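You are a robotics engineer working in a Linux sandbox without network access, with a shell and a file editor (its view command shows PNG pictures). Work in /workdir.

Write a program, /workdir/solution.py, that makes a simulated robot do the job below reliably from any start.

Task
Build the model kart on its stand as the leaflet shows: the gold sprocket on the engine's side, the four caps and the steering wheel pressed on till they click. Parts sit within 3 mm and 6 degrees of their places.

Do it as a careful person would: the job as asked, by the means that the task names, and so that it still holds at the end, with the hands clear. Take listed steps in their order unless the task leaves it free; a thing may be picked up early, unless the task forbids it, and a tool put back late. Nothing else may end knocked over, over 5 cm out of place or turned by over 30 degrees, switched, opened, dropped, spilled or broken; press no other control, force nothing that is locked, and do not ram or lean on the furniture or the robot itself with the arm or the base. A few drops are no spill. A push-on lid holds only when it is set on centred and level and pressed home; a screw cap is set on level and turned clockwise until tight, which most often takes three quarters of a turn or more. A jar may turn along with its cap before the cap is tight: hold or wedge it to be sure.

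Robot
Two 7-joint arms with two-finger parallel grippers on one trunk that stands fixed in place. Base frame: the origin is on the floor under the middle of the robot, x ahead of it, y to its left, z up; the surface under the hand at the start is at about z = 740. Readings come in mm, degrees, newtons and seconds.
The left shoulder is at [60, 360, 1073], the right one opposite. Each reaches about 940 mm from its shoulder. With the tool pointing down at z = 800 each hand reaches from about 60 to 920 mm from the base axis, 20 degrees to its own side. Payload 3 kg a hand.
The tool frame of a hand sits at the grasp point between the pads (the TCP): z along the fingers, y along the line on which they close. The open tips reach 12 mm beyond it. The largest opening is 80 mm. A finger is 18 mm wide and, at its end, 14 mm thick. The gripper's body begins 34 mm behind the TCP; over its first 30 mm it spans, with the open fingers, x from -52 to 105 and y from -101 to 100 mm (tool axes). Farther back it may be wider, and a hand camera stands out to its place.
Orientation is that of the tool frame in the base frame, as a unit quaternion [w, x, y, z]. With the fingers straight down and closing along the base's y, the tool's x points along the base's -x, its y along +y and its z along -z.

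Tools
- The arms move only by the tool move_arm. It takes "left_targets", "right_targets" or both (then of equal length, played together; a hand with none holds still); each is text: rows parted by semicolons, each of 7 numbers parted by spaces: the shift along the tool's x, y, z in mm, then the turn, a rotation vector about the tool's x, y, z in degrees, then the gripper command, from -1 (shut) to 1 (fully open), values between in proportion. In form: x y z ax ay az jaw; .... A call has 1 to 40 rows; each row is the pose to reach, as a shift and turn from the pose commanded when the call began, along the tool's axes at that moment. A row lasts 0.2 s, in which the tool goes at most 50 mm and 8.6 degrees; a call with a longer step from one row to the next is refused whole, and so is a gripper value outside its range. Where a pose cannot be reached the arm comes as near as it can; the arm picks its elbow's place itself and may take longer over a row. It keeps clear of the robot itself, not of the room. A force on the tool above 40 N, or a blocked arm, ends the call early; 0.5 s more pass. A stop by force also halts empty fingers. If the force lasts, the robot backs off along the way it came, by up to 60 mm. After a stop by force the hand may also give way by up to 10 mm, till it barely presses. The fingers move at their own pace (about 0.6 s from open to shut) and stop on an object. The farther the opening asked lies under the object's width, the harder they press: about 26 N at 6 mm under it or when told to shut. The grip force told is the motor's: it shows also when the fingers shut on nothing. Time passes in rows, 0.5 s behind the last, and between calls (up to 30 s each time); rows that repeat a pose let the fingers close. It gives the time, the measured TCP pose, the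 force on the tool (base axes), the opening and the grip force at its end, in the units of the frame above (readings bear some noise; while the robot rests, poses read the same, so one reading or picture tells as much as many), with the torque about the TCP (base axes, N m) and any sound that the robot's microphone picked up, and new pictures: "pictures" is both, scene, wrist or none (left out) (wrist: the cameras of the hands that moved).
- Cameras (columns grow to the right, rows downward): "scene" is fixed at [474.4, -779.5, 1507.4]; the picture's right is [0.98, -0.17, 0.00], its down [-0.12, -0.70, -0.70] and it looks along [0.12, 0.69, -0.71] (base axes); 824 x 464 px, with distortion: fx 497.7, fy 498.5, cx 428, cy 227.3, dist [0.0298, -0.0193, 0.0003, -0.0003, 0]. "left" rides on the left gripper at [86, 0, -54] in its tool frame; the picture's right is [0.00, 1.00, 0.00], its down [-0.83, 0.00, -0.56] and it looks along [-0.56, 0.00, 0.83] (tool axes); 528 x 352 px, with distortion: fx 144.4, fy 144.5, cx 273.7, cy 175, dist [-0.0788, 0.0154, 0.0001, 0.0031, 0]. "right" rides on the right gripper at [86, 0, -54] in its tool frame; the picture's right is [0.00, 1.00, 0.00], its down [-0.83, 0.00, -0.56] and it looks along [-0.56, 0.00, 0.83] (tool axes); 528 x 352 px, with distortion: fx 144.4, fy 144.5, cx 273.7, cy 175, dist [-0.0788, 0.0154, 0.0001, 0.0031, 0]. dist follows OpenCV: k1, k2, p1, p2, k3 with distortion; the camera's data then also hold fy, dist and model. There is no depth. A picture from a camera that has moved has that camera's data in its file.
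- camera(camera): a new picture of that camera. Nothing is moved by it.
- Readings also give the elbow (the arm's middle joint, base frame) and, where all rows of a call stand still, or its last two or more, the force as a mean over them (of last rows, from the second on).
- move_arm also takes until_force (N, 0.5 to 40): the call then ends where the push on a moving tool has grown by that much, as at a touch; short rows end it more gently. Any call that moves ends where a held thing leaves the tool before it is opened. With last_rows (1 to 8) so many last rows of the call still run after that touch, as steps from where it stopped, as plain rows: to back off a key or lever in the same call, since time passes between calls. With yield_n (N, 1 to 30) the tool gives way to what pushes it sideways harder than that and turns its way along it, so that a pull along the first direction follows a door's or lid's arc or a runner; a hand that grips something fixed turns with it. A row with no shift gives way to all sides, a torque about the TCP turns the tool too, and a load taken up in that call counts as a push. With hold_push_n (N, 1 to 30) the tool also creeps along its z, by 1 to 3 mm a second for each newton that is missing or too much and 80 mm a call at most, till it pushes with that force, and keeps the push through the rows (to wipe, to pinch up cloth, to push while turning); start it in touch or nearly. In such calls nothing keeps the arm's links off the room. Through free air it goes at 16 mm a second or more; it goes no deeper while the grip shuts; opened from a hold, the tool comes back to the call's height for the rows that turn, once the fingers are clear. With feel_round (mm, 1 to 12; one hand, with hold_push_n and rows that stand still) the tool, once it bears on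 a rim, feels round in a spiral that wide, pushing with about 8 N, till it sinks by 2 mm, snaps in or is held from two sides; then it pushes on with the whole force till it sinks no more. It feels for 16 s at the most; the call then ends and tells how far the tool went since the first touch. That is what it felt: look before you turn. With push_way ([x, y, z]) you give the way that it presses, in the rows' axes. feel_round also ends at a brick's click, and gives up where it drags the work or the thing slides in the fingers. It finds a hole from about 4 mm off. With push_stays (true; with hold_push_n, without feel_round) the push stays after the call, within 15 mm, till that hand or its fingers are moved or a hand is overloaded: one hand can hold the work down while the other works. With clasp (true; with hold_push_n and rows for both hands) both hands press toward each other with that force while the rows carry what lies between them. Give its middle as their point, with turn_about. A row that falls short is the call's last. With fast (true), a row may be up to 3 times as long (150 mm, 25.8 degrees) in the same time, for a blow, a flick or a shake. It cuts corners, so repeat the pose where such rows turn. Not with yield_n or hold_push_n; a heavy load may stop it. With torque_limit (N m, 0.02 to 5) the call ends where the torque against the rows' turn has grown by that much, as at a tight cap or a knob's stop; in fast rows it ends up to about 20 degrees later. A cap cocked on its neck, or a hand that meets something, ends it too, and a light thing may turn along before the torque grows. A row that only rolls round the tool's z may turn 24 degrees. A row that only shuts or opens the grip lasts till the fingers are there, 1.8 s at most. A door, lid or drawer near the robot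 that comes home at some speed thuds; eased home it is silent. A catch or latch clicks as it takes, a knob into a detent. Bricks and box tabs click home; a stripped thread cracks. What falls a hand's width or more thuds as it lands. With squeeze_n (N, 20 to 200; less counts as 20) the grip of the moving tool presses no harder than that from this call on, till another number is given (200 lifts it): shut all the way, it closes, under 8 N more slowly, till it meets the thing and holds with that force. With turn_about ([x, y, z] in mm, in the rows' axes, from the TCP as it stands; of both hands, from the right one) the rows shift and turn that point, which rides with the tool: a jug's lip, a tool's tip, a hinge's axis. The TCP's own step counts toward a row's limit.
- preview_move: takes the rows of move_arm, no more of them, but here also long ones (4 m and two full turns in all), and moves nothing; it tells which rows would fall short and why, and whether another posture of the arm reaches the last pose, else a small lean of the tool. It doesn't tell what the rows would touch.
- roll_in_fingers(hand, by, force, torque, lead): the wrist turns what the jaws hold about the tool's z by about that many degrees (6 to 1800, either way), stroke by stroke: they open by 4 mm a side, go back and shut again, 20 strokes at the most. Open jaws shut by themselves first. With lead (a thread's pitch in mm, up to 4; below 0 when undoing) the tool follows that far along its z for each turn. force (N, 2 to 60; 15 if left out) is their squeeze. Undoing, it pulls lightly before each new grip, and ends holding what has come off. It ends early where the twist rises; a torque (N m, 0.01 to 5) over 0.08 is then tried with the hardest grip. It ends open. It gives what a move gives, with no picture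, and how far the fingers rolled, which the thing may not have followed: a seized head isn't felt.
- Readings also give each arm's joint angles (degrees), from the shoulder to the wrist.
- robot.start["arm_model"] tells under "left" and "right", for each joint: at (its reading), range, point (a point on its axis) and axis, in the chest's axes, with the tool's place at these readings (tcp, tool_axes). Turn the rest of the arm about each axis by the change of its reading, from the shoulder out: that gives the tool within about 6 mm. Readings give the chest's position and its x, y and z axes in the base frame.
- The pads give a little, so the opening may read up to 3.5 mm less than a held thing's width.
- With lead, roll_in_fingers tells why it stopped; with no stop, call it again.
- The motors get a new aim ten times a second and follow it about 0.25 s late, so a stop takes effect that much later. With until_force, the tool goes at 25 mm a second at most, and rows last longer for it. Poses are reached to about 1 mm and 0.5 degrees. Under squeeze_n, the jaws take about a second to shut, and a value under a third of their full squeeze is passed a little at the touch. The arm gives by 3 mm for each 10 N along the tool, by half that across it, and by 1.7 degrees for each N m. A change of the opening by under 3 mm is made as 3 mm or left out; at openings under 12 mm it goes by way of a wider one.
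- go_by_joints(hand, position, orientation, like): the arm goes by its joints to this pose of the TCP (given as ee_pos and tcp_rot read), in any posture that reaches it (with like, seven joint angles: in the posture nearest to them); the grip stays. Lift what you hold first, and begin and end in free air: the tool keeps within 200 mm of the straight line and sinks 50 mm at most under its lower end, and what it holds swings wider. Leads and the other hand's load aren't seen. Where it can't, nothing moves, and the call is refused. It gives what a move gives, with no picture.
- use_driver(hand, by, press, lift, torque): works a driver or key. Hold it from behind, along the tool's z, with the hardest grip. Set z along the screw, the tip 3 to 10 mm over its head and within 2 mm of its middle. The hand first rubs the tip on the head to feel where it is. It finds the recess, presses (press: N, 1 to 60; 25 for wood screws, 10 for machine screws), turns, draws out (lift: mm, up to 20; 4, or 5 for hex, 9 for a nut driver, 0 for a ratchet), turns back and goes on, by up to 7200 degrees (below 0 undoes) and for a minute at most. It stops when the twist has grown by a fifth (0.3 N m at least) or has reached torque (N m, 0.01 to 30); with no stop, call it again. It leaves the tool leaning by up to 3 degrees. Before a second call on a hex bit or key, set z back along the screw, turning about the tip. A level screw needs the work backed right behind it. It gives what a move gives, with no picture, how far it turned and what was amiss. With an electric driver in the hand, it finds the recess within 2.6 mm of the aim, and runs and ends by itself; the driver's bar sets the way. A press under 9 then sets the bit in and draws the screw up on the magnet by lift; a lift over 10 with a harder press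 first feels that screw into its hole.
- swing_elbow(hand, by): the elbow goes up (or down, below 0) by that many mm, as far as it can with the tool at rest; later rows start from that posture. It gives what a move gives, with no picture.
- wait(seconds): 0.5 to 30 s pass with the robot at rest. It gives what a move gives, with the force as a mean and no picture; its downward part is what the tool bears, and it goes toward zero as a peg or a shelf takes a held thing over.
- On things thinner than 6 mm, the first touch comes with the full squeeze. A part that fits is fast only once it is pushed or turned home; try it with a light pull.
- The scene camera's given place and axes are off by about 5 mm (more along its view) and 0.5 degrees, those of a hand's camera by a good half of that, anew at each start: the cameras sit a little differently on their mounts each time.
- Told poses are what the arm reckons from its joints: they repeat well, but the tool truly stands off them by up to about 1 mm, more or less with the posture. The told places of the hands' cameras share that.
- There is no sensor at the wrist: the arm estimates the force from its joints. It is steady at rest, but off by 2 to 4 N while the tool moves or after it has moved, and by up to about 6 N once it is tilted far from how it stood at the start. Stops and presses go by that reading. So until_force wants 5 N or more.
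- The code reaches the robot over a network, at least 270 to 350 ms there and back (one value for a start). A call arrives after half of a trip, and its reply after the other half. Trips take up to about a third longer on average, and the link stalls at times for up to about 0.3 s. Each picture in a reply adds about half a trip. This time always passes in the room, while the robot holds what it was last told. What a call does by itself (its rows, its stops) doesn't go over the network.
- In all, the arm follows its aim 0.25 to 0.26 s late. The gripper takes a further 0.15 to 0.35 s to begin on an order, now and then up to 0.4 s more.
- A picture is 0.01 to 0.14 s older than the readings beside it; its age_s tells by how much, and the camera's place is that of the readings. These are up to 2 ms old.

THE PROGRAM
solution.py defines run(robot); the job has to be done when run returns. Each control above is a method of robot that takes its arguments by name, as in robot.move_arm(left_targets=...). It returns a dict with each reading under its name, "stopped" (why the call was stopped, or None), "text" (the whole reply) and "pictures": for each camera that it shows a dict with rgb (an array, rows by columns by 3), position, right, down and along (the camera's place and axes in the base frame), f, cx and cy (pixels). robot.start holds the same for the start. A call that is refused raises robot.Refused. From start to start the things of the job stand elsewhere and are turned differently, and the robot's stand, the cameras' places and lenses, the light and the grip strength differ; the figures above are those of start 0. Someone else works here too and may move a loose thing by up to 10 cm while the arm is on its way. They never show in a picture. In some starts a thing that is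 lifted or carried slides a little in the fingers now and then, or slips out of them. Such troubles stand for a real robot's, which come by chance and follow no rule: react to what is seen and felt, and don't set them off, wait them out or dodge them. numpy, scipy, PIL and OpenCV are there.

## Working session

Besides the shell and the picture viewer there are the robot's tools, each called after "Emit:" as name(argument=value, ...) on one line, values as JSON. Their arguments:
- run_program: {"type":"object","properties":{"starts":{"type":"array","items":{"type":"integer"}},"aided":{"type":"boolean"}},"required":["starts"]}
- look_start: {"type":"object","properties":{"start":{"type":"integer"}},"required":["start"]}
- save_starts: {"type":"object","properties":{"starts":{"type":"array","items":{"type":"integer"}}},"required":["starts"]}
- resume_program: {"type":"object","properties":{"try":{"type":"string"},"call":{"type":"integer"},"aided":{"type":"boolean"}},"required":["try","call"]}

Start 0 reads:
time: 0.0
left_ee_pos: [556.0, 351.6, 1010.1]
left_tcp_rot: [0.0, 0.001, 1.0, 0.0]
left_wrist_force: [0.0, 0.0, 0.0]
left_wrist_torque: [0.0, 0.0, 0.0]
left_grip_width: 80.0
left_grasp_force: 0.0
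left_joint angles: [0.2, -4.5, 0.7, 133.4, 0.1, 51.0, 0.9]
left_elbow: [117.8, 359.0, 1394.0]
right_ee_pos: [640.1, -155.8, 1098.5]
right_tcp_rot: [-0.001, 0.0, 1.0, 0.0]
right_wrist_force: [0.0, 0.0, 0.0]
right_wrist_torque: [0.0, 0.0, 0.0]
right_grip_width: 80.0
right_grasp_force: 0.1
right_joint angles: [14.1, 10.7, 5.7, 100.6, -1.1, 68.8, 20.2]
right_elbow: [193.1, -318.2, 1367.9]
chest position: [0.2, -0.0, 1073.1]
chest axes: [[1.0, -0.0004, 0.0], [0.0004, 1.0, 0.0], [0.0, 0.0, 1.0]]
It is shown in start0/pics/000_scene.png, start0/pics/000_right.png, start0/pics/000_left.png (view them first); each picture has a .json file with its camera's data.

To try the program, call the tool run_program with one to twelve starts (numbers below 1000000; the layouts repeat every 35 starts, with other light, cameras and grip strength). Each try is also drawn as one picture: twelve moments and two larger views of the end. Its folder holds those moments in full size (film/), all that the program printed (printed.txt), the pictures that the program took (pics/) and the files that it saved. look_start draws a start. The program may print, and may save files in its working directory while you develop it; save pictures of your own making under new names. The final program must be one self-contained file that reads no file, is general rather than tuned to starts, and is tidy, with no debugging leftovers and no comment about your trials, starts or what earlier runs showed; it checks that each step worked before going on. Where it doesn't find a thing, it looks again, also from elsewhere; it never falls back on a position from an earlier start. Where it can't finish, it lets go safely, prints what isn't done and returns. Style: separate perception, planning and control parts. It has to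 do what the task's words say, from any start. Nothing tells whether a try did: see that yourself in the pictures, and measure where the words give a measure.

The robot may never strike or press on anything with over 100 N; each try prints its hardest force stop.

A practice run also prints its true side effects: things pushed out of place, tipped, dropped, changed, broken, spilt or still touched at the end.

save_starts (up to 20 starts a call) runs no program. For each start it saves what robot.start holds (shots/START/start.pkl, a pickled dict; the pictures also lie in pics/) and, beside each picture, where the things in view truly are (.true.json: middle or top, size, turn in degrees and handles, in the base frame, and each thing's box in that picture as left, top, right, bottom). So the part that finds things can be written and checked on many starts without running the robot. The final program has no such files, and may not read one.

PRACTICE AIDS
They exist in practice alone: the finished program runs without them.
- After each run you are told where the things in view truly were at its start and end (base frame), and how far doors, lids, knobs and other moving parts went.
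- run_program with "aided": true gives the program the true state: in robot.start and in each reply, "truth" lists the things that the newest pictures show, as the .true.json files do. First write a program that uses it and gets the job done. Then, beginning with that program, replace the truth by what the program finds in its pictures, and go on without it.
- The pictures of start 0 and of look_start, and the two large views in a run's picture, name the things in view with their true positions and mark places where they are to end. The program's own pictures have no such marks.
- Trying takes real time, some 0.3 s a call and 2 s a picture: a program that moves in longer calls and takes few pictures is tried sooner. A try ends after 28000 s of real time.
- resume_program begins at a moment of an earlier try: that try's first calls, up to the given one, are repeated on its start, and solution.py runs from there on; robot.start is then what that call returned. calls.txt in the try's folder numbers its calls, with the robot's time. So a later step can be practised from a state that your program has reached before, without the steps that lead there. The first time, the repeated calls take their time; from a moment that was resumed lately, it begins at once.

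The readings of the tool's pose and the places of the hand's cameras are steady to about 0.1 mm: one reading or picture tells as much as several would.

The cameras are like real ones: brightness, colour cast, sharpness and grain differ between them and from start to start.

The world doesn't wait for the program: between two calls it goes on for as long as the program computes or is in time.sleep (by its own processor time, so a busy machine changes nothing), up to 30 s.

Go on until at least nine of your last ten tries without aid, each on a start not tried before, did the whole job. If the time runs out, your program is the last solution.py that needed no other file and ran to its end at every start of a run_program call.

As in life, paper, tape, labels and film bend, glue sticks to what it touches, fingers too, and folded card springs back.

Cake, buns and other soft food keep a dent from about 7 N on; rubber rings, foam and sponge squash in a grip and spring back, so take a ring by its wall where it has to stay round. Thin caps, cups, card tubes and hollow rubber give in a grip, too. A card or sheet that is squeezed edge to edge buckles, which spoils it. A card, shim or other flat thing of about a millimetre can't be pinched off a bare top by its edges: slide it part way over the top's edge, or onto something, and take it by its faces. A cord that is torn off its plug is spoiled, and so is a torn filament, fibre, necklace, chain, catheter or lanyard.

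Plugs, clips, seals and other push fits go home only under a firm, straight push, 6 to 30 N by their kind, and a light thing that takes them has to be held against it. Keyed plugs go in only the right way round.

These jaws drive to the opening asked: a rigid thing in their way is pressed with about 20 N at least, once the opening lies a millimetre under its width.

```bash
cd /workdir; ls -laR . | head -50; cat start0/pics/*.json; nproc; free -g; python3 -c "import cv2, numpy, scipy; print(cv2.__version__, numpy.__version__, scipy.__version__)"
```

```text
.:
total 16
drwxr-xr-x  4 agent agent 4096 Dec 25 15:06 .
drwxr-xr-x 22 root  root  4096 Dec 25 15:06 ..
drwxr-xr-x  2 agent agent 4096 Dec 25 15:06 pics
drwxr-xr-x  3 agent agent 4096 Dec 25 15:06 start0

./pics:
total 8
drwxr-xr-x 2 agent agent 4096 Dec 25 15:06 .
drwxr-xr-x 4 agent agent 4096 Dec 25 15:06 ..

./start0:
total 12
drwxr-xr-x 3 agent agent 4096 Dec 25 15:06 .
drwxr-xr-x 4 agent agent 4096 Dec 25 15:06 ..
drwxr-xr-x 2 agent agent 4096 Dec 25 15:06 pics

./start0/pics:
total 1152
drwxr-xr-x 2 agent agent   4096 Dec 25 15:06 .
drwxr-xr-x 3 agent agent   4096 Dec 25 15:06 ..
-rw-r--r-- 1 agent agent    272 Jan  1  1970 000_left.json
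-rw-r--r-- 1 agent agent 289016 Jan  1  1970 000_left.png
-rw-r--r-- 1 agent agent    270 Jan  1  1970 000_right.json
-rw-r--r-- 1 agent agent 296411 Jan  1  1970 000_right.png
-rw-r--r-- 1 agent agent    274 Jan  1  1970 000_scene.json
-rw-r--r-- 1 agent agent 568011 Jan  1  1970 000_scene.png
{"position": [469.2, 351.7, 1064.6], "right": [-0.0002, 1.0, 0.0006], "down": [0.8263, -0.0002, 0.5631], "along": [0.5631, 0.0006, -0.8263], "f": 144.4, "cx": 273.7, "cy": 175.0, "fy": 144.5, "dist": [-0.0788, 0.0154, 0.0001, 0.0031, 0], "model": "radial", "age_s": 0.103}{"position": [554.8, -155.0, 1153.6], "right": [-0.0005, 1.0, 0.0004], "down": [0.8271, 0.0003, 0.562], "along": [0.5619, 0.0006, -0.8272], "f": 144.4, "cx": 273.7, "cy": 175.0, "fy": 144.5, "dist": [-0.0788, 0.0154, 0.0001, 0.0031, 0], "model": "radial", "age_s": 0.11}{"position": [474.4, -779.5, 1507.4], "right": [0.985, -0.1725, 0.0], "down": [-0.1232, -0.7034, -0.7001], "along": [0.1208, 0.6896, -0.7141], "f": 497.7, "cx": 428.0, "cy": 227.3, "fy": 498.5, "dist": [0.0298, -0.0193, 0.0003, -0.0003, 0], "model": "radial", "age_s": 0.11}2
               total        used        free      shared  buff/cache   available
Mem:               3           0           3           0           0           3
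Swap:              0           0           0
4.12.0 2.3.5 1.16.1
```

View /workdir/start0/pics/000_scene.png

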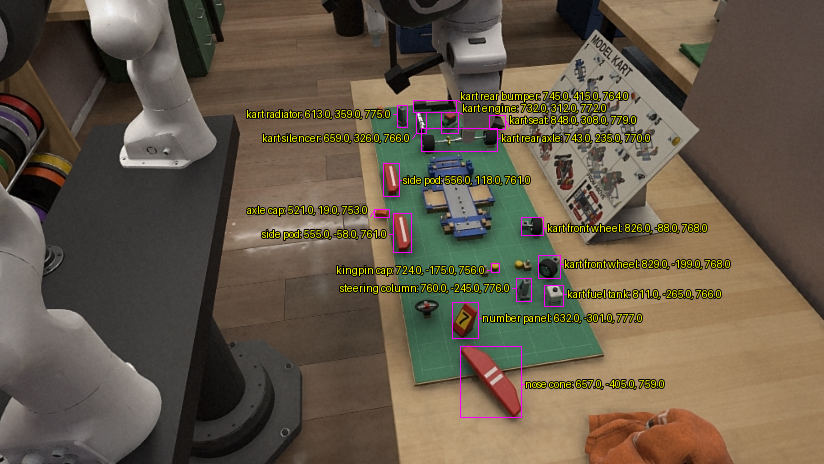

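View /workdir/start0/pics/000_right.png

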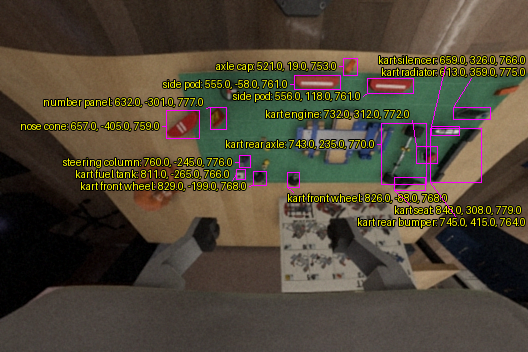

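View /workdir/start0/pics/000_left.png

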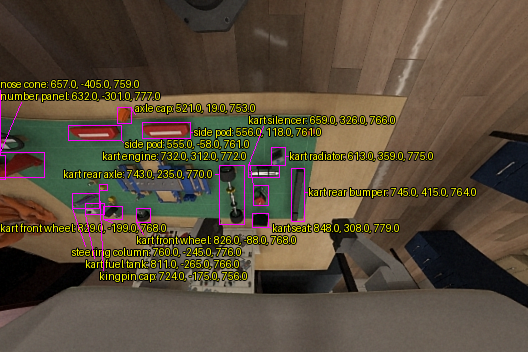

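Emit:
save_starts(starts=[0,1,2,3,4,5,6,7,8,9,10,11,12,13,14,15,16,17,18,19])

```text
shots/0: start.pkl, pics/000_scene.true.json, pics/000_right.true.json, pics/000_left.true.json
shots/1: start.pkl, pics/000_scene.true.json, pics/000_right.true.json, pics/000_left.true.json
shots/2: start.pkl, pics/000_scene.true.json, pics/000_right.true.json, pics/000_left.true.json
shots/3: start.pkl, pics/000_scene.true.json, pics/000_right.true.json, pics/000_left.true.json
shots/4: start.pkl, pics/000_scene.true.json, pics/000_right.true.json, pics/000_left.true.json
shots/5: start.pkl, pics/000_scene.true.json, pics/000_right.true.json, pics/000_left.true.json
shots/6: start.pkl, pics/000_scene.true.json, pics/000_right.true.json, pics/000_left.true.json
shots/7: start.pkl, pics/000_scene.true.json, pics/000_right.true.json, pics/000_left.true.json
shots/8: start.pkl, pics/000_scene.true.json, pics/000_right.true.json, pics/000_left.true.json
shots/9: start.pkl, pics/000_scene.true.json, pics/000_right.true.json, pics/000_left.true.json
shots/10: start.pkl, pics/000_scene.true.json, pics/000_right.true.json, pics/000_left.true.json
shots/11: start.pkl, pics/000_scene.true.json, pics/000_right.true.json, pics/000_left.true.json
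shots/12: start.pkl, pics/000_scene.true.json, pics/000_right.true.json, pics/000_left.true.json
shots/13: start.pkl, pics/000_scene.true.json, pics/000_right.true.json, pics/000_left.true.json
shots/14: start.pkl, pics/000_scene.true.json, pics/000_right.true.json, pics/000_left.true.json
shots/15: start.pkl, pics/000_scene.true.json, pics/000_right.true.json, pics/000_left.true.json
shots/16: start.pkl, pics/000_scene.true.json, pics/000_right.true.json, pics/000_left.true.json
shots/17: start.pkl, pics/000_scene.true.json, pics/000_right.true.json, pics/000_left.true.json
shots/18: start.pkl, pics/000_scene.true.json, pics/000_right.true.json, pics/000_left.true.json
shots/19: start.pkl, pics/000_scene.true.json, pics/000_right.true.json, pics/000_left.true.json
```

Emit:
look_start(start=1)

```text
time: 0.0
left_ee_pos: [498.0, 375.8, 1035.5]
left_tcp_rot: [0.0, 0.001, 1.0, 0.0]
left_wrist_force: [0.0, 0.0, 0.0]
left_wrist_torque: [0.0, 0.0, 0.0]
left_grip_width: 80.0
left_grasp_force: 0.1
left_joint angles: [-3.0, -16.3, 0.9, 142.0, 0.3, 54.3, -2.4]
left_elbow: [50.1, 358.2, 1398.9]
right_ee_pos: [552.4, -136.3, 1098.6]
right_tcp_rot: [-0.001, 0.0, 1.0, 0.0]
right_wrist_force: [0.0, 0.0, 0.0]
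right_wrist_torque: [0.0, 0.0, 0.0]
right_grip_width: 80.0
right_grasp_force: 0.1
right_joint angles: [17.9, -2.3, 6.5, 117.1, 0.3, 65.2, 24.2]
right_elbow: [123.1, -330.0, 1392.0]
chest position: [0.1, -0.0, 1073.0]
chest axes: [[1.0, 0.0, 0.0], [0.0, 1.0, 0.0], [0.0, 0.0, 1.0]]
pictures: runs/002_start1/pics/000_scene.png, runs/002_start1/pics/000_right.png, runs/002_start1/pics/000_left.png
```

```bash
cd /workdir; ls -R shots/0 runs; cat shots/0/pics/000_scene.true.json; echo; python3 -c "
import pickle
d=pickle.load(open('shots/0/start.pkl','rb'))
for k,v in d.items():
    if k=='pictures':
        for kk,vv in v.items(): print(kk,{a:(b if a!='rgb' else b.shape) for a,b in vv.items()})
    else: print(k,repr(v))
"
```

```text
runs:
002_start1

runs/002_start1:
pics

runs/002_start1/pics:
000_left.json
000_left.png
000_right.json
000_right.png
000_scene.json
000_scene.png

shots/0:
pics
start.pkl

shots/0/pics:
000_left.json
000_left.png
000_left.true.json
000_right.json
000_right.png
000_right.true.json
000_scene.json
000_scene.png
000_scene.true.json
{"time_s": 0.0, "things": [{"name": "kart rear axle", "centre": [743.0, 235.0, 770.0], "size": [40.0, 188.0, 40.0], "yaw": -90.0, "tilt": 0, "foot_top_z": [750.0, 790.0], "box": [421, 128, 497, 151]}, {"name": "kart front wheel", "centre": [829.0, -199.0, 768.0], "size": [36.0, 41.0, 36.0], "yaw": 125.0, "tilt": 0, "foot_top_z": [750.0, 786.0], "box": [538, 255, 560, 278]}, {"name": "side pod", "centre": [556.0, 118.0, 761.0], "size": [102.0, 27.0, 23.0], "yaw": -90.0, "tilt": 0, "foot_top_z": [750.0, 773.0], "box": [383, 163, 399, 196]}, {"name": "kart front wheel", "centre": [826.0, -88.0, 768.0], "size": [36.0, 41.0, 36.0], "yaw": -103.0, "tilt": 0, "foot_top_z": [750.0, 786.0], "box": [521, 217, 543, 235]}, {"name":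 "side pod", "centre": [555.0, -58.0, 761.0], "size": [102.0, 27.0, 23.0], "yaw": -90.0, "tilt": 0, "foot_top_z": [750.0, 773.0], "box": [393, 213, 411, 252]}, {"name": "kart seat", "centre": [848.0, 308.0, 779.0], "size": [64.0, 45.0, 58.0], "yaw": -4.0, "tilt": 0, "foot_top_z": [750.0, 808.0], "box": [489, 115, 505, 129]}, {"name": "kart engine", "centre": [732.0, 312.0, 772.0], "size": [44.0, 24.0, 45.0], "yaw": -149.0, "tilt": 0, "foot_top_z": [750.0, 795.0], "box": [441, 112, 458, 133]}, {"name": "kart radiator", "centre": [613.0, 359.0, 775.0], "size": [16.0, 26.0, 50.0], "yaw": 28.0, "tilt": 0, "foot_top_z": [750.0, 800.0], "box": [397, 105, 407, 127]}, {"name": "kart silencer", "centre": [659.0, 326.0, 766.0], "size": [18.0, 72.0, 33.0], "yaw": 0.0, "tilt": 0, "foot_top_z": [750.0, 783.0], "box": [416, 112, 426, 133]}, {"name": "steering column", "centre": [760.0, -245.0, 776.0], "size": [28.0, 18.0, 53.0], "yaw": 88.0, "tilt": 0, "foot_top_z": [750.0, 803.0], "box": [516, 278, 531, 301]}, {"name": "kart fuel tank", "centre": [811.0, -265.0, 766.0], "size": [26.0, 24.0, 32.0], "yaw": -90.0, "tilt": 0, "foot_top_z": [750.0, 782.0], "box": [544, 285, 563, 306]}, {"name": "number panel", "centre": [632.0, -301.0, 777.0], "size": [35.0, 28.0, 54.0], "yaw": -146.0, "tilt": 0, "foot_top_z": [750.0, 804.0], "box": [452, 302, 478, 338]}, {"name": "nose cone", "centre": [657.0, -405.0, 759.0], "size": [33.0, 132.0, 23.0], "yaw": 27.0, "tilt": 11, "foot_top_z": [734.0, 783.0], "box": [460, 346, 521, 417]}, {"name": "kart rear bumper", "centre": [745.0, 415.0, 764.0], "size": [18.0, 184.0, 28.0], "yaw": -90.0, "tilt": 0, "foot_top_z": [750.0, 778.0], "box": [413, 100, 456, 112]}, {"name": "axle cap", "centre": [521.0, 19.0, 753.0], "size": [30.0, 12.0, 13.0], "yaw": 146.0,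 "tilt": 26, "foot_top_z": [740.0, 766.0], "box": [374, 209, 389, 217]}, {"name": "kingpin cap", "centre": [724.0, -175.0, 756.0], "size": [15.0, 15.0, 12.0], "yaw": 73.0, "tilt": 0, "foot_top_z": [750.0, 762.0], "box": [491, 263, 499, 272]}]}
stopped None
text 'time: 0.0\nleft_ee_pos: [556.0, 351.6, 1010.1]\nleft_tcp_rot: [0.0, 0.001, 1.0, 0.0]\nleft_wrist_force: [0.0, 0.0, 0.0]\nleft_wrist_torque: [0.0, 0.0, 0.0]\nleft_grip_width: 80.0\nleft_grasp_force: 0.0\nleft_joint angles: [0.2, -4.5, 0.7, 133.4, 0.1, 51.0, 0.9]\nleft_elbow: [117.8, 359.0, 1394.0]\nright_ee_pos: [640.1, -155.8, 1098.5]\nright_tcp_rot: [-0.001, 0.0, 1.0, 0.0]\nright_wrist_force: [0.0, 0.0, 0.0]\nright_wrist_torque: [0.0, 0.0, 0.0]\nright_grip_width: 80.0\nright_grasp_force: 0.1\nright_joint angles: [14.1, 10.7, 5.7, 100.6, -1.1, 68.8, 20.2]\nright_elbow: [193.1, -318.2, 1367.9]\nchest position: [0.2, -0.0, 1073.1]\nchest axes: [[1.0, -0.0004, 0.0], [0.0004, 1.0, 0.0], [0.0, 0.0, 1.0]]'
time 0.0
left_ee_pos [556.0, 351.6, 1010.1]
left_tcp_rot [0.0, 0.001, 1.0, 0.0]
left_wrist_force [0.0, 0.0, 0.0]
left_wrist_torque [0.0, 0.0, 0.0]
left_grip_width 80.0
left_grasp_force 0.0
left_joint angles [0.2, -4.5, 0.7, 133.4, 0.1, 51.0, 0.9]
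left_elbow [117.8, 359.0, 1394.0]
right_ee_pos [640.1, -155.8, 1098.5]
right_tcp_rot [-0.001, 0.0, 1.0, 0.0]
right_wrist_force [0.0, 0.0, 0.0]
right_wrist_torque [0.0, 0.0, 0.0]
right_grip_width 80.0
right_grasp_force 0.1
right_joint angles [14.1, 10.7, 5.7, 100.6, -1.1, 68.8, 20.2]
right_elbow [193.1, -318.2, 1367.9]
chest position [0.2, -0.0, 1073.1]
chest axes [[1.0, -0.0004, 0.0], [0.0004, 1.0, 0.0], [0.0, 0.0, 1.0]]
scene {'position': array([ 474.4, -779.5, 1507.4]), 'right': array([ 0.985 , -0.1725,  0.    ]), 'down': array([-0.1232, -0.7034, -0.7001]), 'along': array([ 0.1208,  0.6896, -0.7141]), 'f': 497.7, 'cx': 428.0, 'cy': 227.3, 'fy': 498.5, 'dist': array([ 0.0298, -0.0193,  0.0003, -0.0003,  0.    ]), 'model': 'radial', 'age_s': 0.11, 'rgb': (464, 824, 3)}
right {'position': array([ 554.8, -155. , 1153.6]), 'right': array([-5.e-04,  1.e+00,  4.e-04]), 'down': array([8.271e-01, 3.000e-04, 5.620e-01]), 'along': array([ 5.619e-01,  6.000e-04, -8.272e-01]), 'f': 144.4, 'cx': 273.7, 'cy': 175.0, 'fy': 144.5, 'dist': array([-0.0788,  0.0154,  0.0001,  0.0031,  0.    ]), 'model': 'radial', 'age_s': 0.11, 'rgb': (352, 528, 3)}
left {'position': array([ 469.2,  351.7, 1064.6]), 'right': array([-2.e-04,  1.e+00,  6.e-04]), 'down': array([ 8.263e-01, -2.000e-04,  5.631e-01]), 'along': array([ 5.631e-01,  6.000e-04, -8.263e-01]), 'f': 144.4, 'cx': 273.7, 'cy': 175.0, 'fy': 144.5, 'dist': array([-0.0788,  0.0154,  0.0001,  0.0031,  0.    ]), 'model': 'radial', 'age_s': 0.103, 'rgb': (352, 528, 3)}
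arm_model {'left': {'at': [0.22, -4.47, 0.73, 133.43, 0.08, 51.04, 0.86], 'range': [[-164.0, 164.0], [-99.0, 99.0], [-164.0, 164.0], [6.0, 174.0], [-164.0, 164.0], [-33.0, 179.0], [-209.0, 119.0]], 'point': [[60.0, 360.0, 0.0], [60.0, 360.0, 0.0], [35.4, 360.1, 315.0], [117.6, 358.7, 321.5], [468.0, 353.2, 144.2], [468.0, 353.2, 144.2], [556.0, 351.8, 37.2]], 'axis': [[0.0, 0.0, -1.0], [0.0038, 1.0, 0.0], [0.078, -0.0003, -0.997], [0.0164, 0.9999, 0.001], [-0.7775, 0.0122, 0.6288], [0.0156, 0.9999, -0.0001], [0.0, 0.0001, 1.0]], 'slides': [False, False, False, False, False, False, False], 'tcp': [556.0, 351.8, -62.8], 'tool_axes': [[-1.0, 0.0005, 0.0], [0.0005, 1.0, -0.0001], [0.0, -0.0001, -1.0]]}, 'right': {'at': [14.11, 10.73, 5.75, 100.63, -1.12, 68.77, 20.17], 'range': [[-164.0, 164.0], [-99.0, 99.0], [-164.0, 164.0], [6.0, 174.0], [-164.0, 164.0], [-33.0, 179.0], [-209.0, 119.0]], 'point': [[60.0, -360.0, 0.0], [60.0, -360.0, 0.0], [117.1, -345.7, 310.5], [193.3, -318.0, 295.2], [557.8, -185.8, 232.5], [557.8, -185.8, 232.5], [640.3, -155.5, 125.4]], 'axis': [[0.0, 0.0, 1.0], [-0.2437, 0.9699, 0.0], [0.1806, 0.0454, 0.9825], [-0.3379, 0.941, 0.0187], [0.8745, 0.3213, -0.3633], [-0.3446, 0.9387, 0.0005], [-0.0013, 0.0001, -1.0]], 'slides': [False, False, False, False, False, False, False], 'tcp': [640.1, -155.5, 25.4], 'tool_axes': [[-1.0, 0.0002, 0.0013], [0.0002, 1.0, 0.0001], [-0.0013, 0.0001, -1.0]]}}
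```

View /workdir/runs/002_start1/pics/000_scene.png

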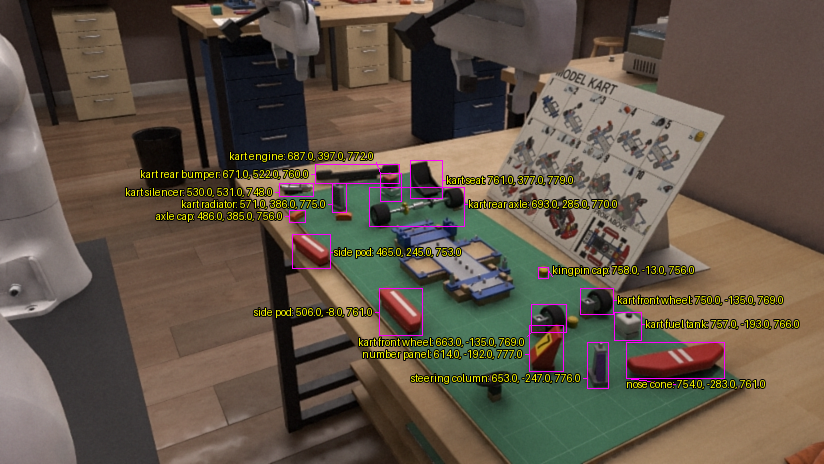

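```bash
cd /workdir; mkdir -p v; python3 -c "
import cv2, numpy as np
ims=[cv2.imread(f'shots/{i}/pics/000_scene.png') for i in range(20)]
print([im.shape for im in ims])
for k in range(3):
    sub=ims[k*6:k*6+6]
    rows=[np.hstack([cv2.resize(s,(824,464)) for s in sub[j*2:j*2+2]]) for j in range(3)]
    cv2.imwrite(f'v/m{k}.png',np.vstack(rows))
"
for i in 0 1 2 3 4 5 6 7 8 9; do cat shots/$i/pics/000_scene.json; echo; cat shots/$i/pics/000_left.json; echo; done
```

```text
[(464, 824, 3), (464, 824, 3), (464, 824, 3), (464, 824, 3), (464, 824, 3), (464, 824, 3), (464, 824, 3), (464, 824, 3), (464, 824, 3), (464, 824, 3), (464, 824, 3), (464, 824, 3), (464, 824, 3), (464, 824, 3), (464, 824, 3), (464, 824, 3), (464, 824, 3), (464, 824, 3), (464, 824, 3), (464, 824, 3)]
{"position": [474.4, -779.5, 1507.4], "right": [0.985, -0.1725, 0.0], "down": [-0.1232, -0.7034, -0.7001], "along": [0.1208, 0.6896, -0.7141], "f": 497.7, "cx": 428.0, "cy": 227.3, "fy": 498.5, "dist": [0.0298, -0.0193, 0.0003, -0.0003, 0], "model": "radial", "age_s": 0.11}
{"position": [469.2, 351.7, 1064.6], "right": [-0.0002, 1.0, 0.0006], "down": [0.8263, -0.0002, 0.5631], "along": [0.5631, 0.0006, -0.8263], "f": 144.4, "cx": 273.7, "cy": 175.0, "fy": 144.5, "dist": [-0.0788, 0.0154, 0.0001, 0.0031, 0], "model": "radial", "age_s": 0.103}
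{"position": [166.2, -675.9, 1260.8], "right": [0.8658, -0.5004, 0.0], "down": [-0.217, -0.3755, -0.9011], "along": [0.4509, 0.7801, -0.4337], "f": 626.8, "cx": 428.0, "cy": 227.3, "fy": 627.8, "dist": [0.0298, -0.0193, 0.0003, -0.0003, 0], "model": "radial", "age_s": 0.075}
{"position": [411.4, 375.6, 1089.7], "right": [0.0001, 1.0, -0.0009], "down": [0.8265, 0.0004, 0.5628], "along": [0.5628, -0.0008, -0.8265], "f": 144.4, "cx": 273.7, "cy": 175.0, "fy": 144.5, "dist": [-0.0788, 0.0154, 0.0001, 0.0031, 0], "model": "radial", "age_s": 0.082}
{"position": [233.0, -635.9, 1502.9], "right": [0.8263, -0.5633, 0.0], "down": [-0.3886, -0.57, -0.7239], "along": [0.4078, 0.5982, -0.6899], "f": 519.1, "cx": 428.0, "cy": 227.3, "fy": 519.8, "dist": [0.0298, -0.0193, 0.0003, -0.0003, 0], "model": "radial", "age_s": 0.083}
{"position": [368.8, 322.9, 1112.0], "right": [-0.0004, 1.0, 0.0006], "down": [0.827, -0.0, 0.5621], "along": [0.5621, 0.0007, -0.827], "f": 144.4, "cx": 273.7, "cy": 175.0, "fy": 144.5, "dist": [-0.0788, 0.0154, 0.0001, 0.0031, 0], "model": "radial", "age_s": 0.013}
{"position": [77.8, -852.6, 1197.9], "right": [0.8796, -0.4758, 0.0], "down": [-0.181, -0.3346, -0.9248], "along": [0.44, 0.8134, -0.3804], "f": 571.4, "cx": 428.0, "cy": 227.3, "fy": 572.2, "dist": [0.0298, -0.0193, 0.0003, -0.0003, 0], "model": "radial", "age_s": 0.042}
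{"position": [372.6, 307.4, 1135.8], "right": [0.0013, 1.0, 0.0004], "down": [0.8273, -0.0013, 0.5619], "along": [0.5619, -0.0005, -0.8273], "f": 144.4, "cx": 273.7, "cy": 175.0, "fy": 144.5, "dist": [-0.0788, 0.0154, 0.0001, 0.0031, 0], "model": "radial", "age_s": 0.041}
{"position": [431.8, -1218.1, 1576.9], "right": [0.9717, -0.2362, 0.0], "down": [-0.1328, -0.5466, -0.8268], "along": [0.1953, 0.8034, -0.5625], "f": 626.8, "cx": 428.0, "cy": 227.3, "fy": 627.8, "dist": [0.0298, -0.0193, 0.0003, -0.0003, 0], "model": "radial", "age_s": 0.089}
{"position": [437.5, 237.2, 1066.3], "right": [-0.0013, 1.0, 0.0], "down": [0.8273, 0.001, 0.5617], "along": [0.5617, 0.0008, -0.8273], "f": 144.4, "cx": 273.7, "cy": 175.0, "fy": 144.5, "dist": [-0.0788, 0.0154, 0.0001, 0.0031, 0], "model": "radial", "age_s": 0.073}
{"position": [420.7, -866.3, 1477.9], "right": [0.9686, -0.2486, 0.0], "down": [-0.1747, -0.6809, -0.7112], "along": [0.1768, 0.6889, -0.703], "f": 506.5, "cx": 428.0, "cy": 227.3, "fy": 507.3, "dist": [0.0298, -0.0193, 0.0003, -0.0003, 0], "model": "radial", "age_s": 0.112}
{"position": [497.4, 262.1, 1145.2], "right": [0.0014, 1.0, 0.0017], "down": [0.8272, -0.002, 0.5619], "along": [0.5619, 0.0006, -0.8272], "f": 144.4, "cx": 273.7, "cy": 175.0, "fy": 144.5, "dist": [-0.0788, 0.0154, 0.0001, 0.0031, 0], "model": "radial", "age_s": 0.124}
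{"position": [36.8, -846.8, 1228.8], "right": [0.8251, -0.5649, 0.0], "down": [-0.2014, -0.2942, -0.9343], "along": [0.5278, 0.7709, -0.3566], "f": 626.8, "cx": 428.0, "cy": 227.3, "fy": 627.8, "dist": [0.0298, -0.0193, 0.0003, -0.0003, 0], "model": "radial", "age_s": 0.044}
{"position": [501.1, 265.7, 1117.5], "right": [0.0, 1.0, 0.0003], "down": [0.8274, -0.0002, 0.5616], "along": [0.5616, 0.0002, -0.8274], "f": 144.4, "cx": 273.7, "cy": 175.0, "fy": 144.5, "dist": [-0.0788, 0.0154, 0.0001, 0.0031, 0], "model": "radial", "age_s": 0.027}
{"position": [82.2, -798.4, 1331.0], "right": [0.8089, -0.5879, 0.0], "down": [-0.2886, -0.3971, -0.8712], "along": [0.5122, 0.7048, -0.4909], "f": 581.0, "cx": 428.0, "cy": 227.3, "fy": 581.9, "dist": [0.0298, -0.0193, 0.0003, -0.0003, 0], "model": "radial", "age_s": 0.099}
{"position": [456.0, 312.6, 1078.8], "right": [-0.002, 1.0, -0.0009], "down": [0.8268, 0.0022, 0.5626], "along": [0.5626, 0.0004, -0.8268], "f": 144.4, "cx": 273.7, "cy": 175.0, "fy": 144.5, "dist": [-0.0788, 0.0154, 0.0001, 0.0031, 0], "model": "radial", "age_s": 0.024}
{"position": [454.6, -945.0, 1404.0], "right": [0.9586, -0.2848, 0.0], "down": [-0.1769, -0.5953, -0.7838], "along": [0.2232, 0.7513, -0.6211], "f": 486.8, "cx": 428.0, "cy": 227.3, "fy": 487.6, "dist": [0.0298, -0.0193, 0.0003, -0.0003, 0], "model": "radial", "age_s": 0.089}
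{"position": [479.6, 177.3, 1080.9], "right": [0.002, 1.0, -0.0], "down": [0.8278, -0.0017, 0.5609], "along": [0.5609, -0.0011, -0.8278], "f": 144.4, "cx": 273.7, "cy": 175.0, "fy": 144.5, "dist": [-0.0788, 0.0154, 0.0001, 0.0031, 0], "model": "radial", "age_s": 0.097}
{"position": [192.5, 960.8, 1567.9], "right": [-0.9594, -0.282, 0.0], "down": [-0.1651, 0.5618, -0.8106], "along": [0.2286, -0.7777, -0.5856], "f": 626.8, "cx": 428.0, "cy": 227.3, "fy": 627.8, "dist": [0.0298, -0.0193, 0.0003, -0.0003, 0], "model": "radial", "age_s": 0.055}
{"position": [402.1, 185.6, 1101.7], "right": [0.0049, 1.0, 0.0041], "down": [0.8279, -0.0064, 0.561], "along": [0.561, 0.0006, -0.8279], "f": 144.4, "cx": 273.7, "cy": 175.0, "fy": 144.5, "dist": [-0.0788, 0.0154, 0.0001, 0.0031, 0], "model": "radial", "age_s": 0.05}
```

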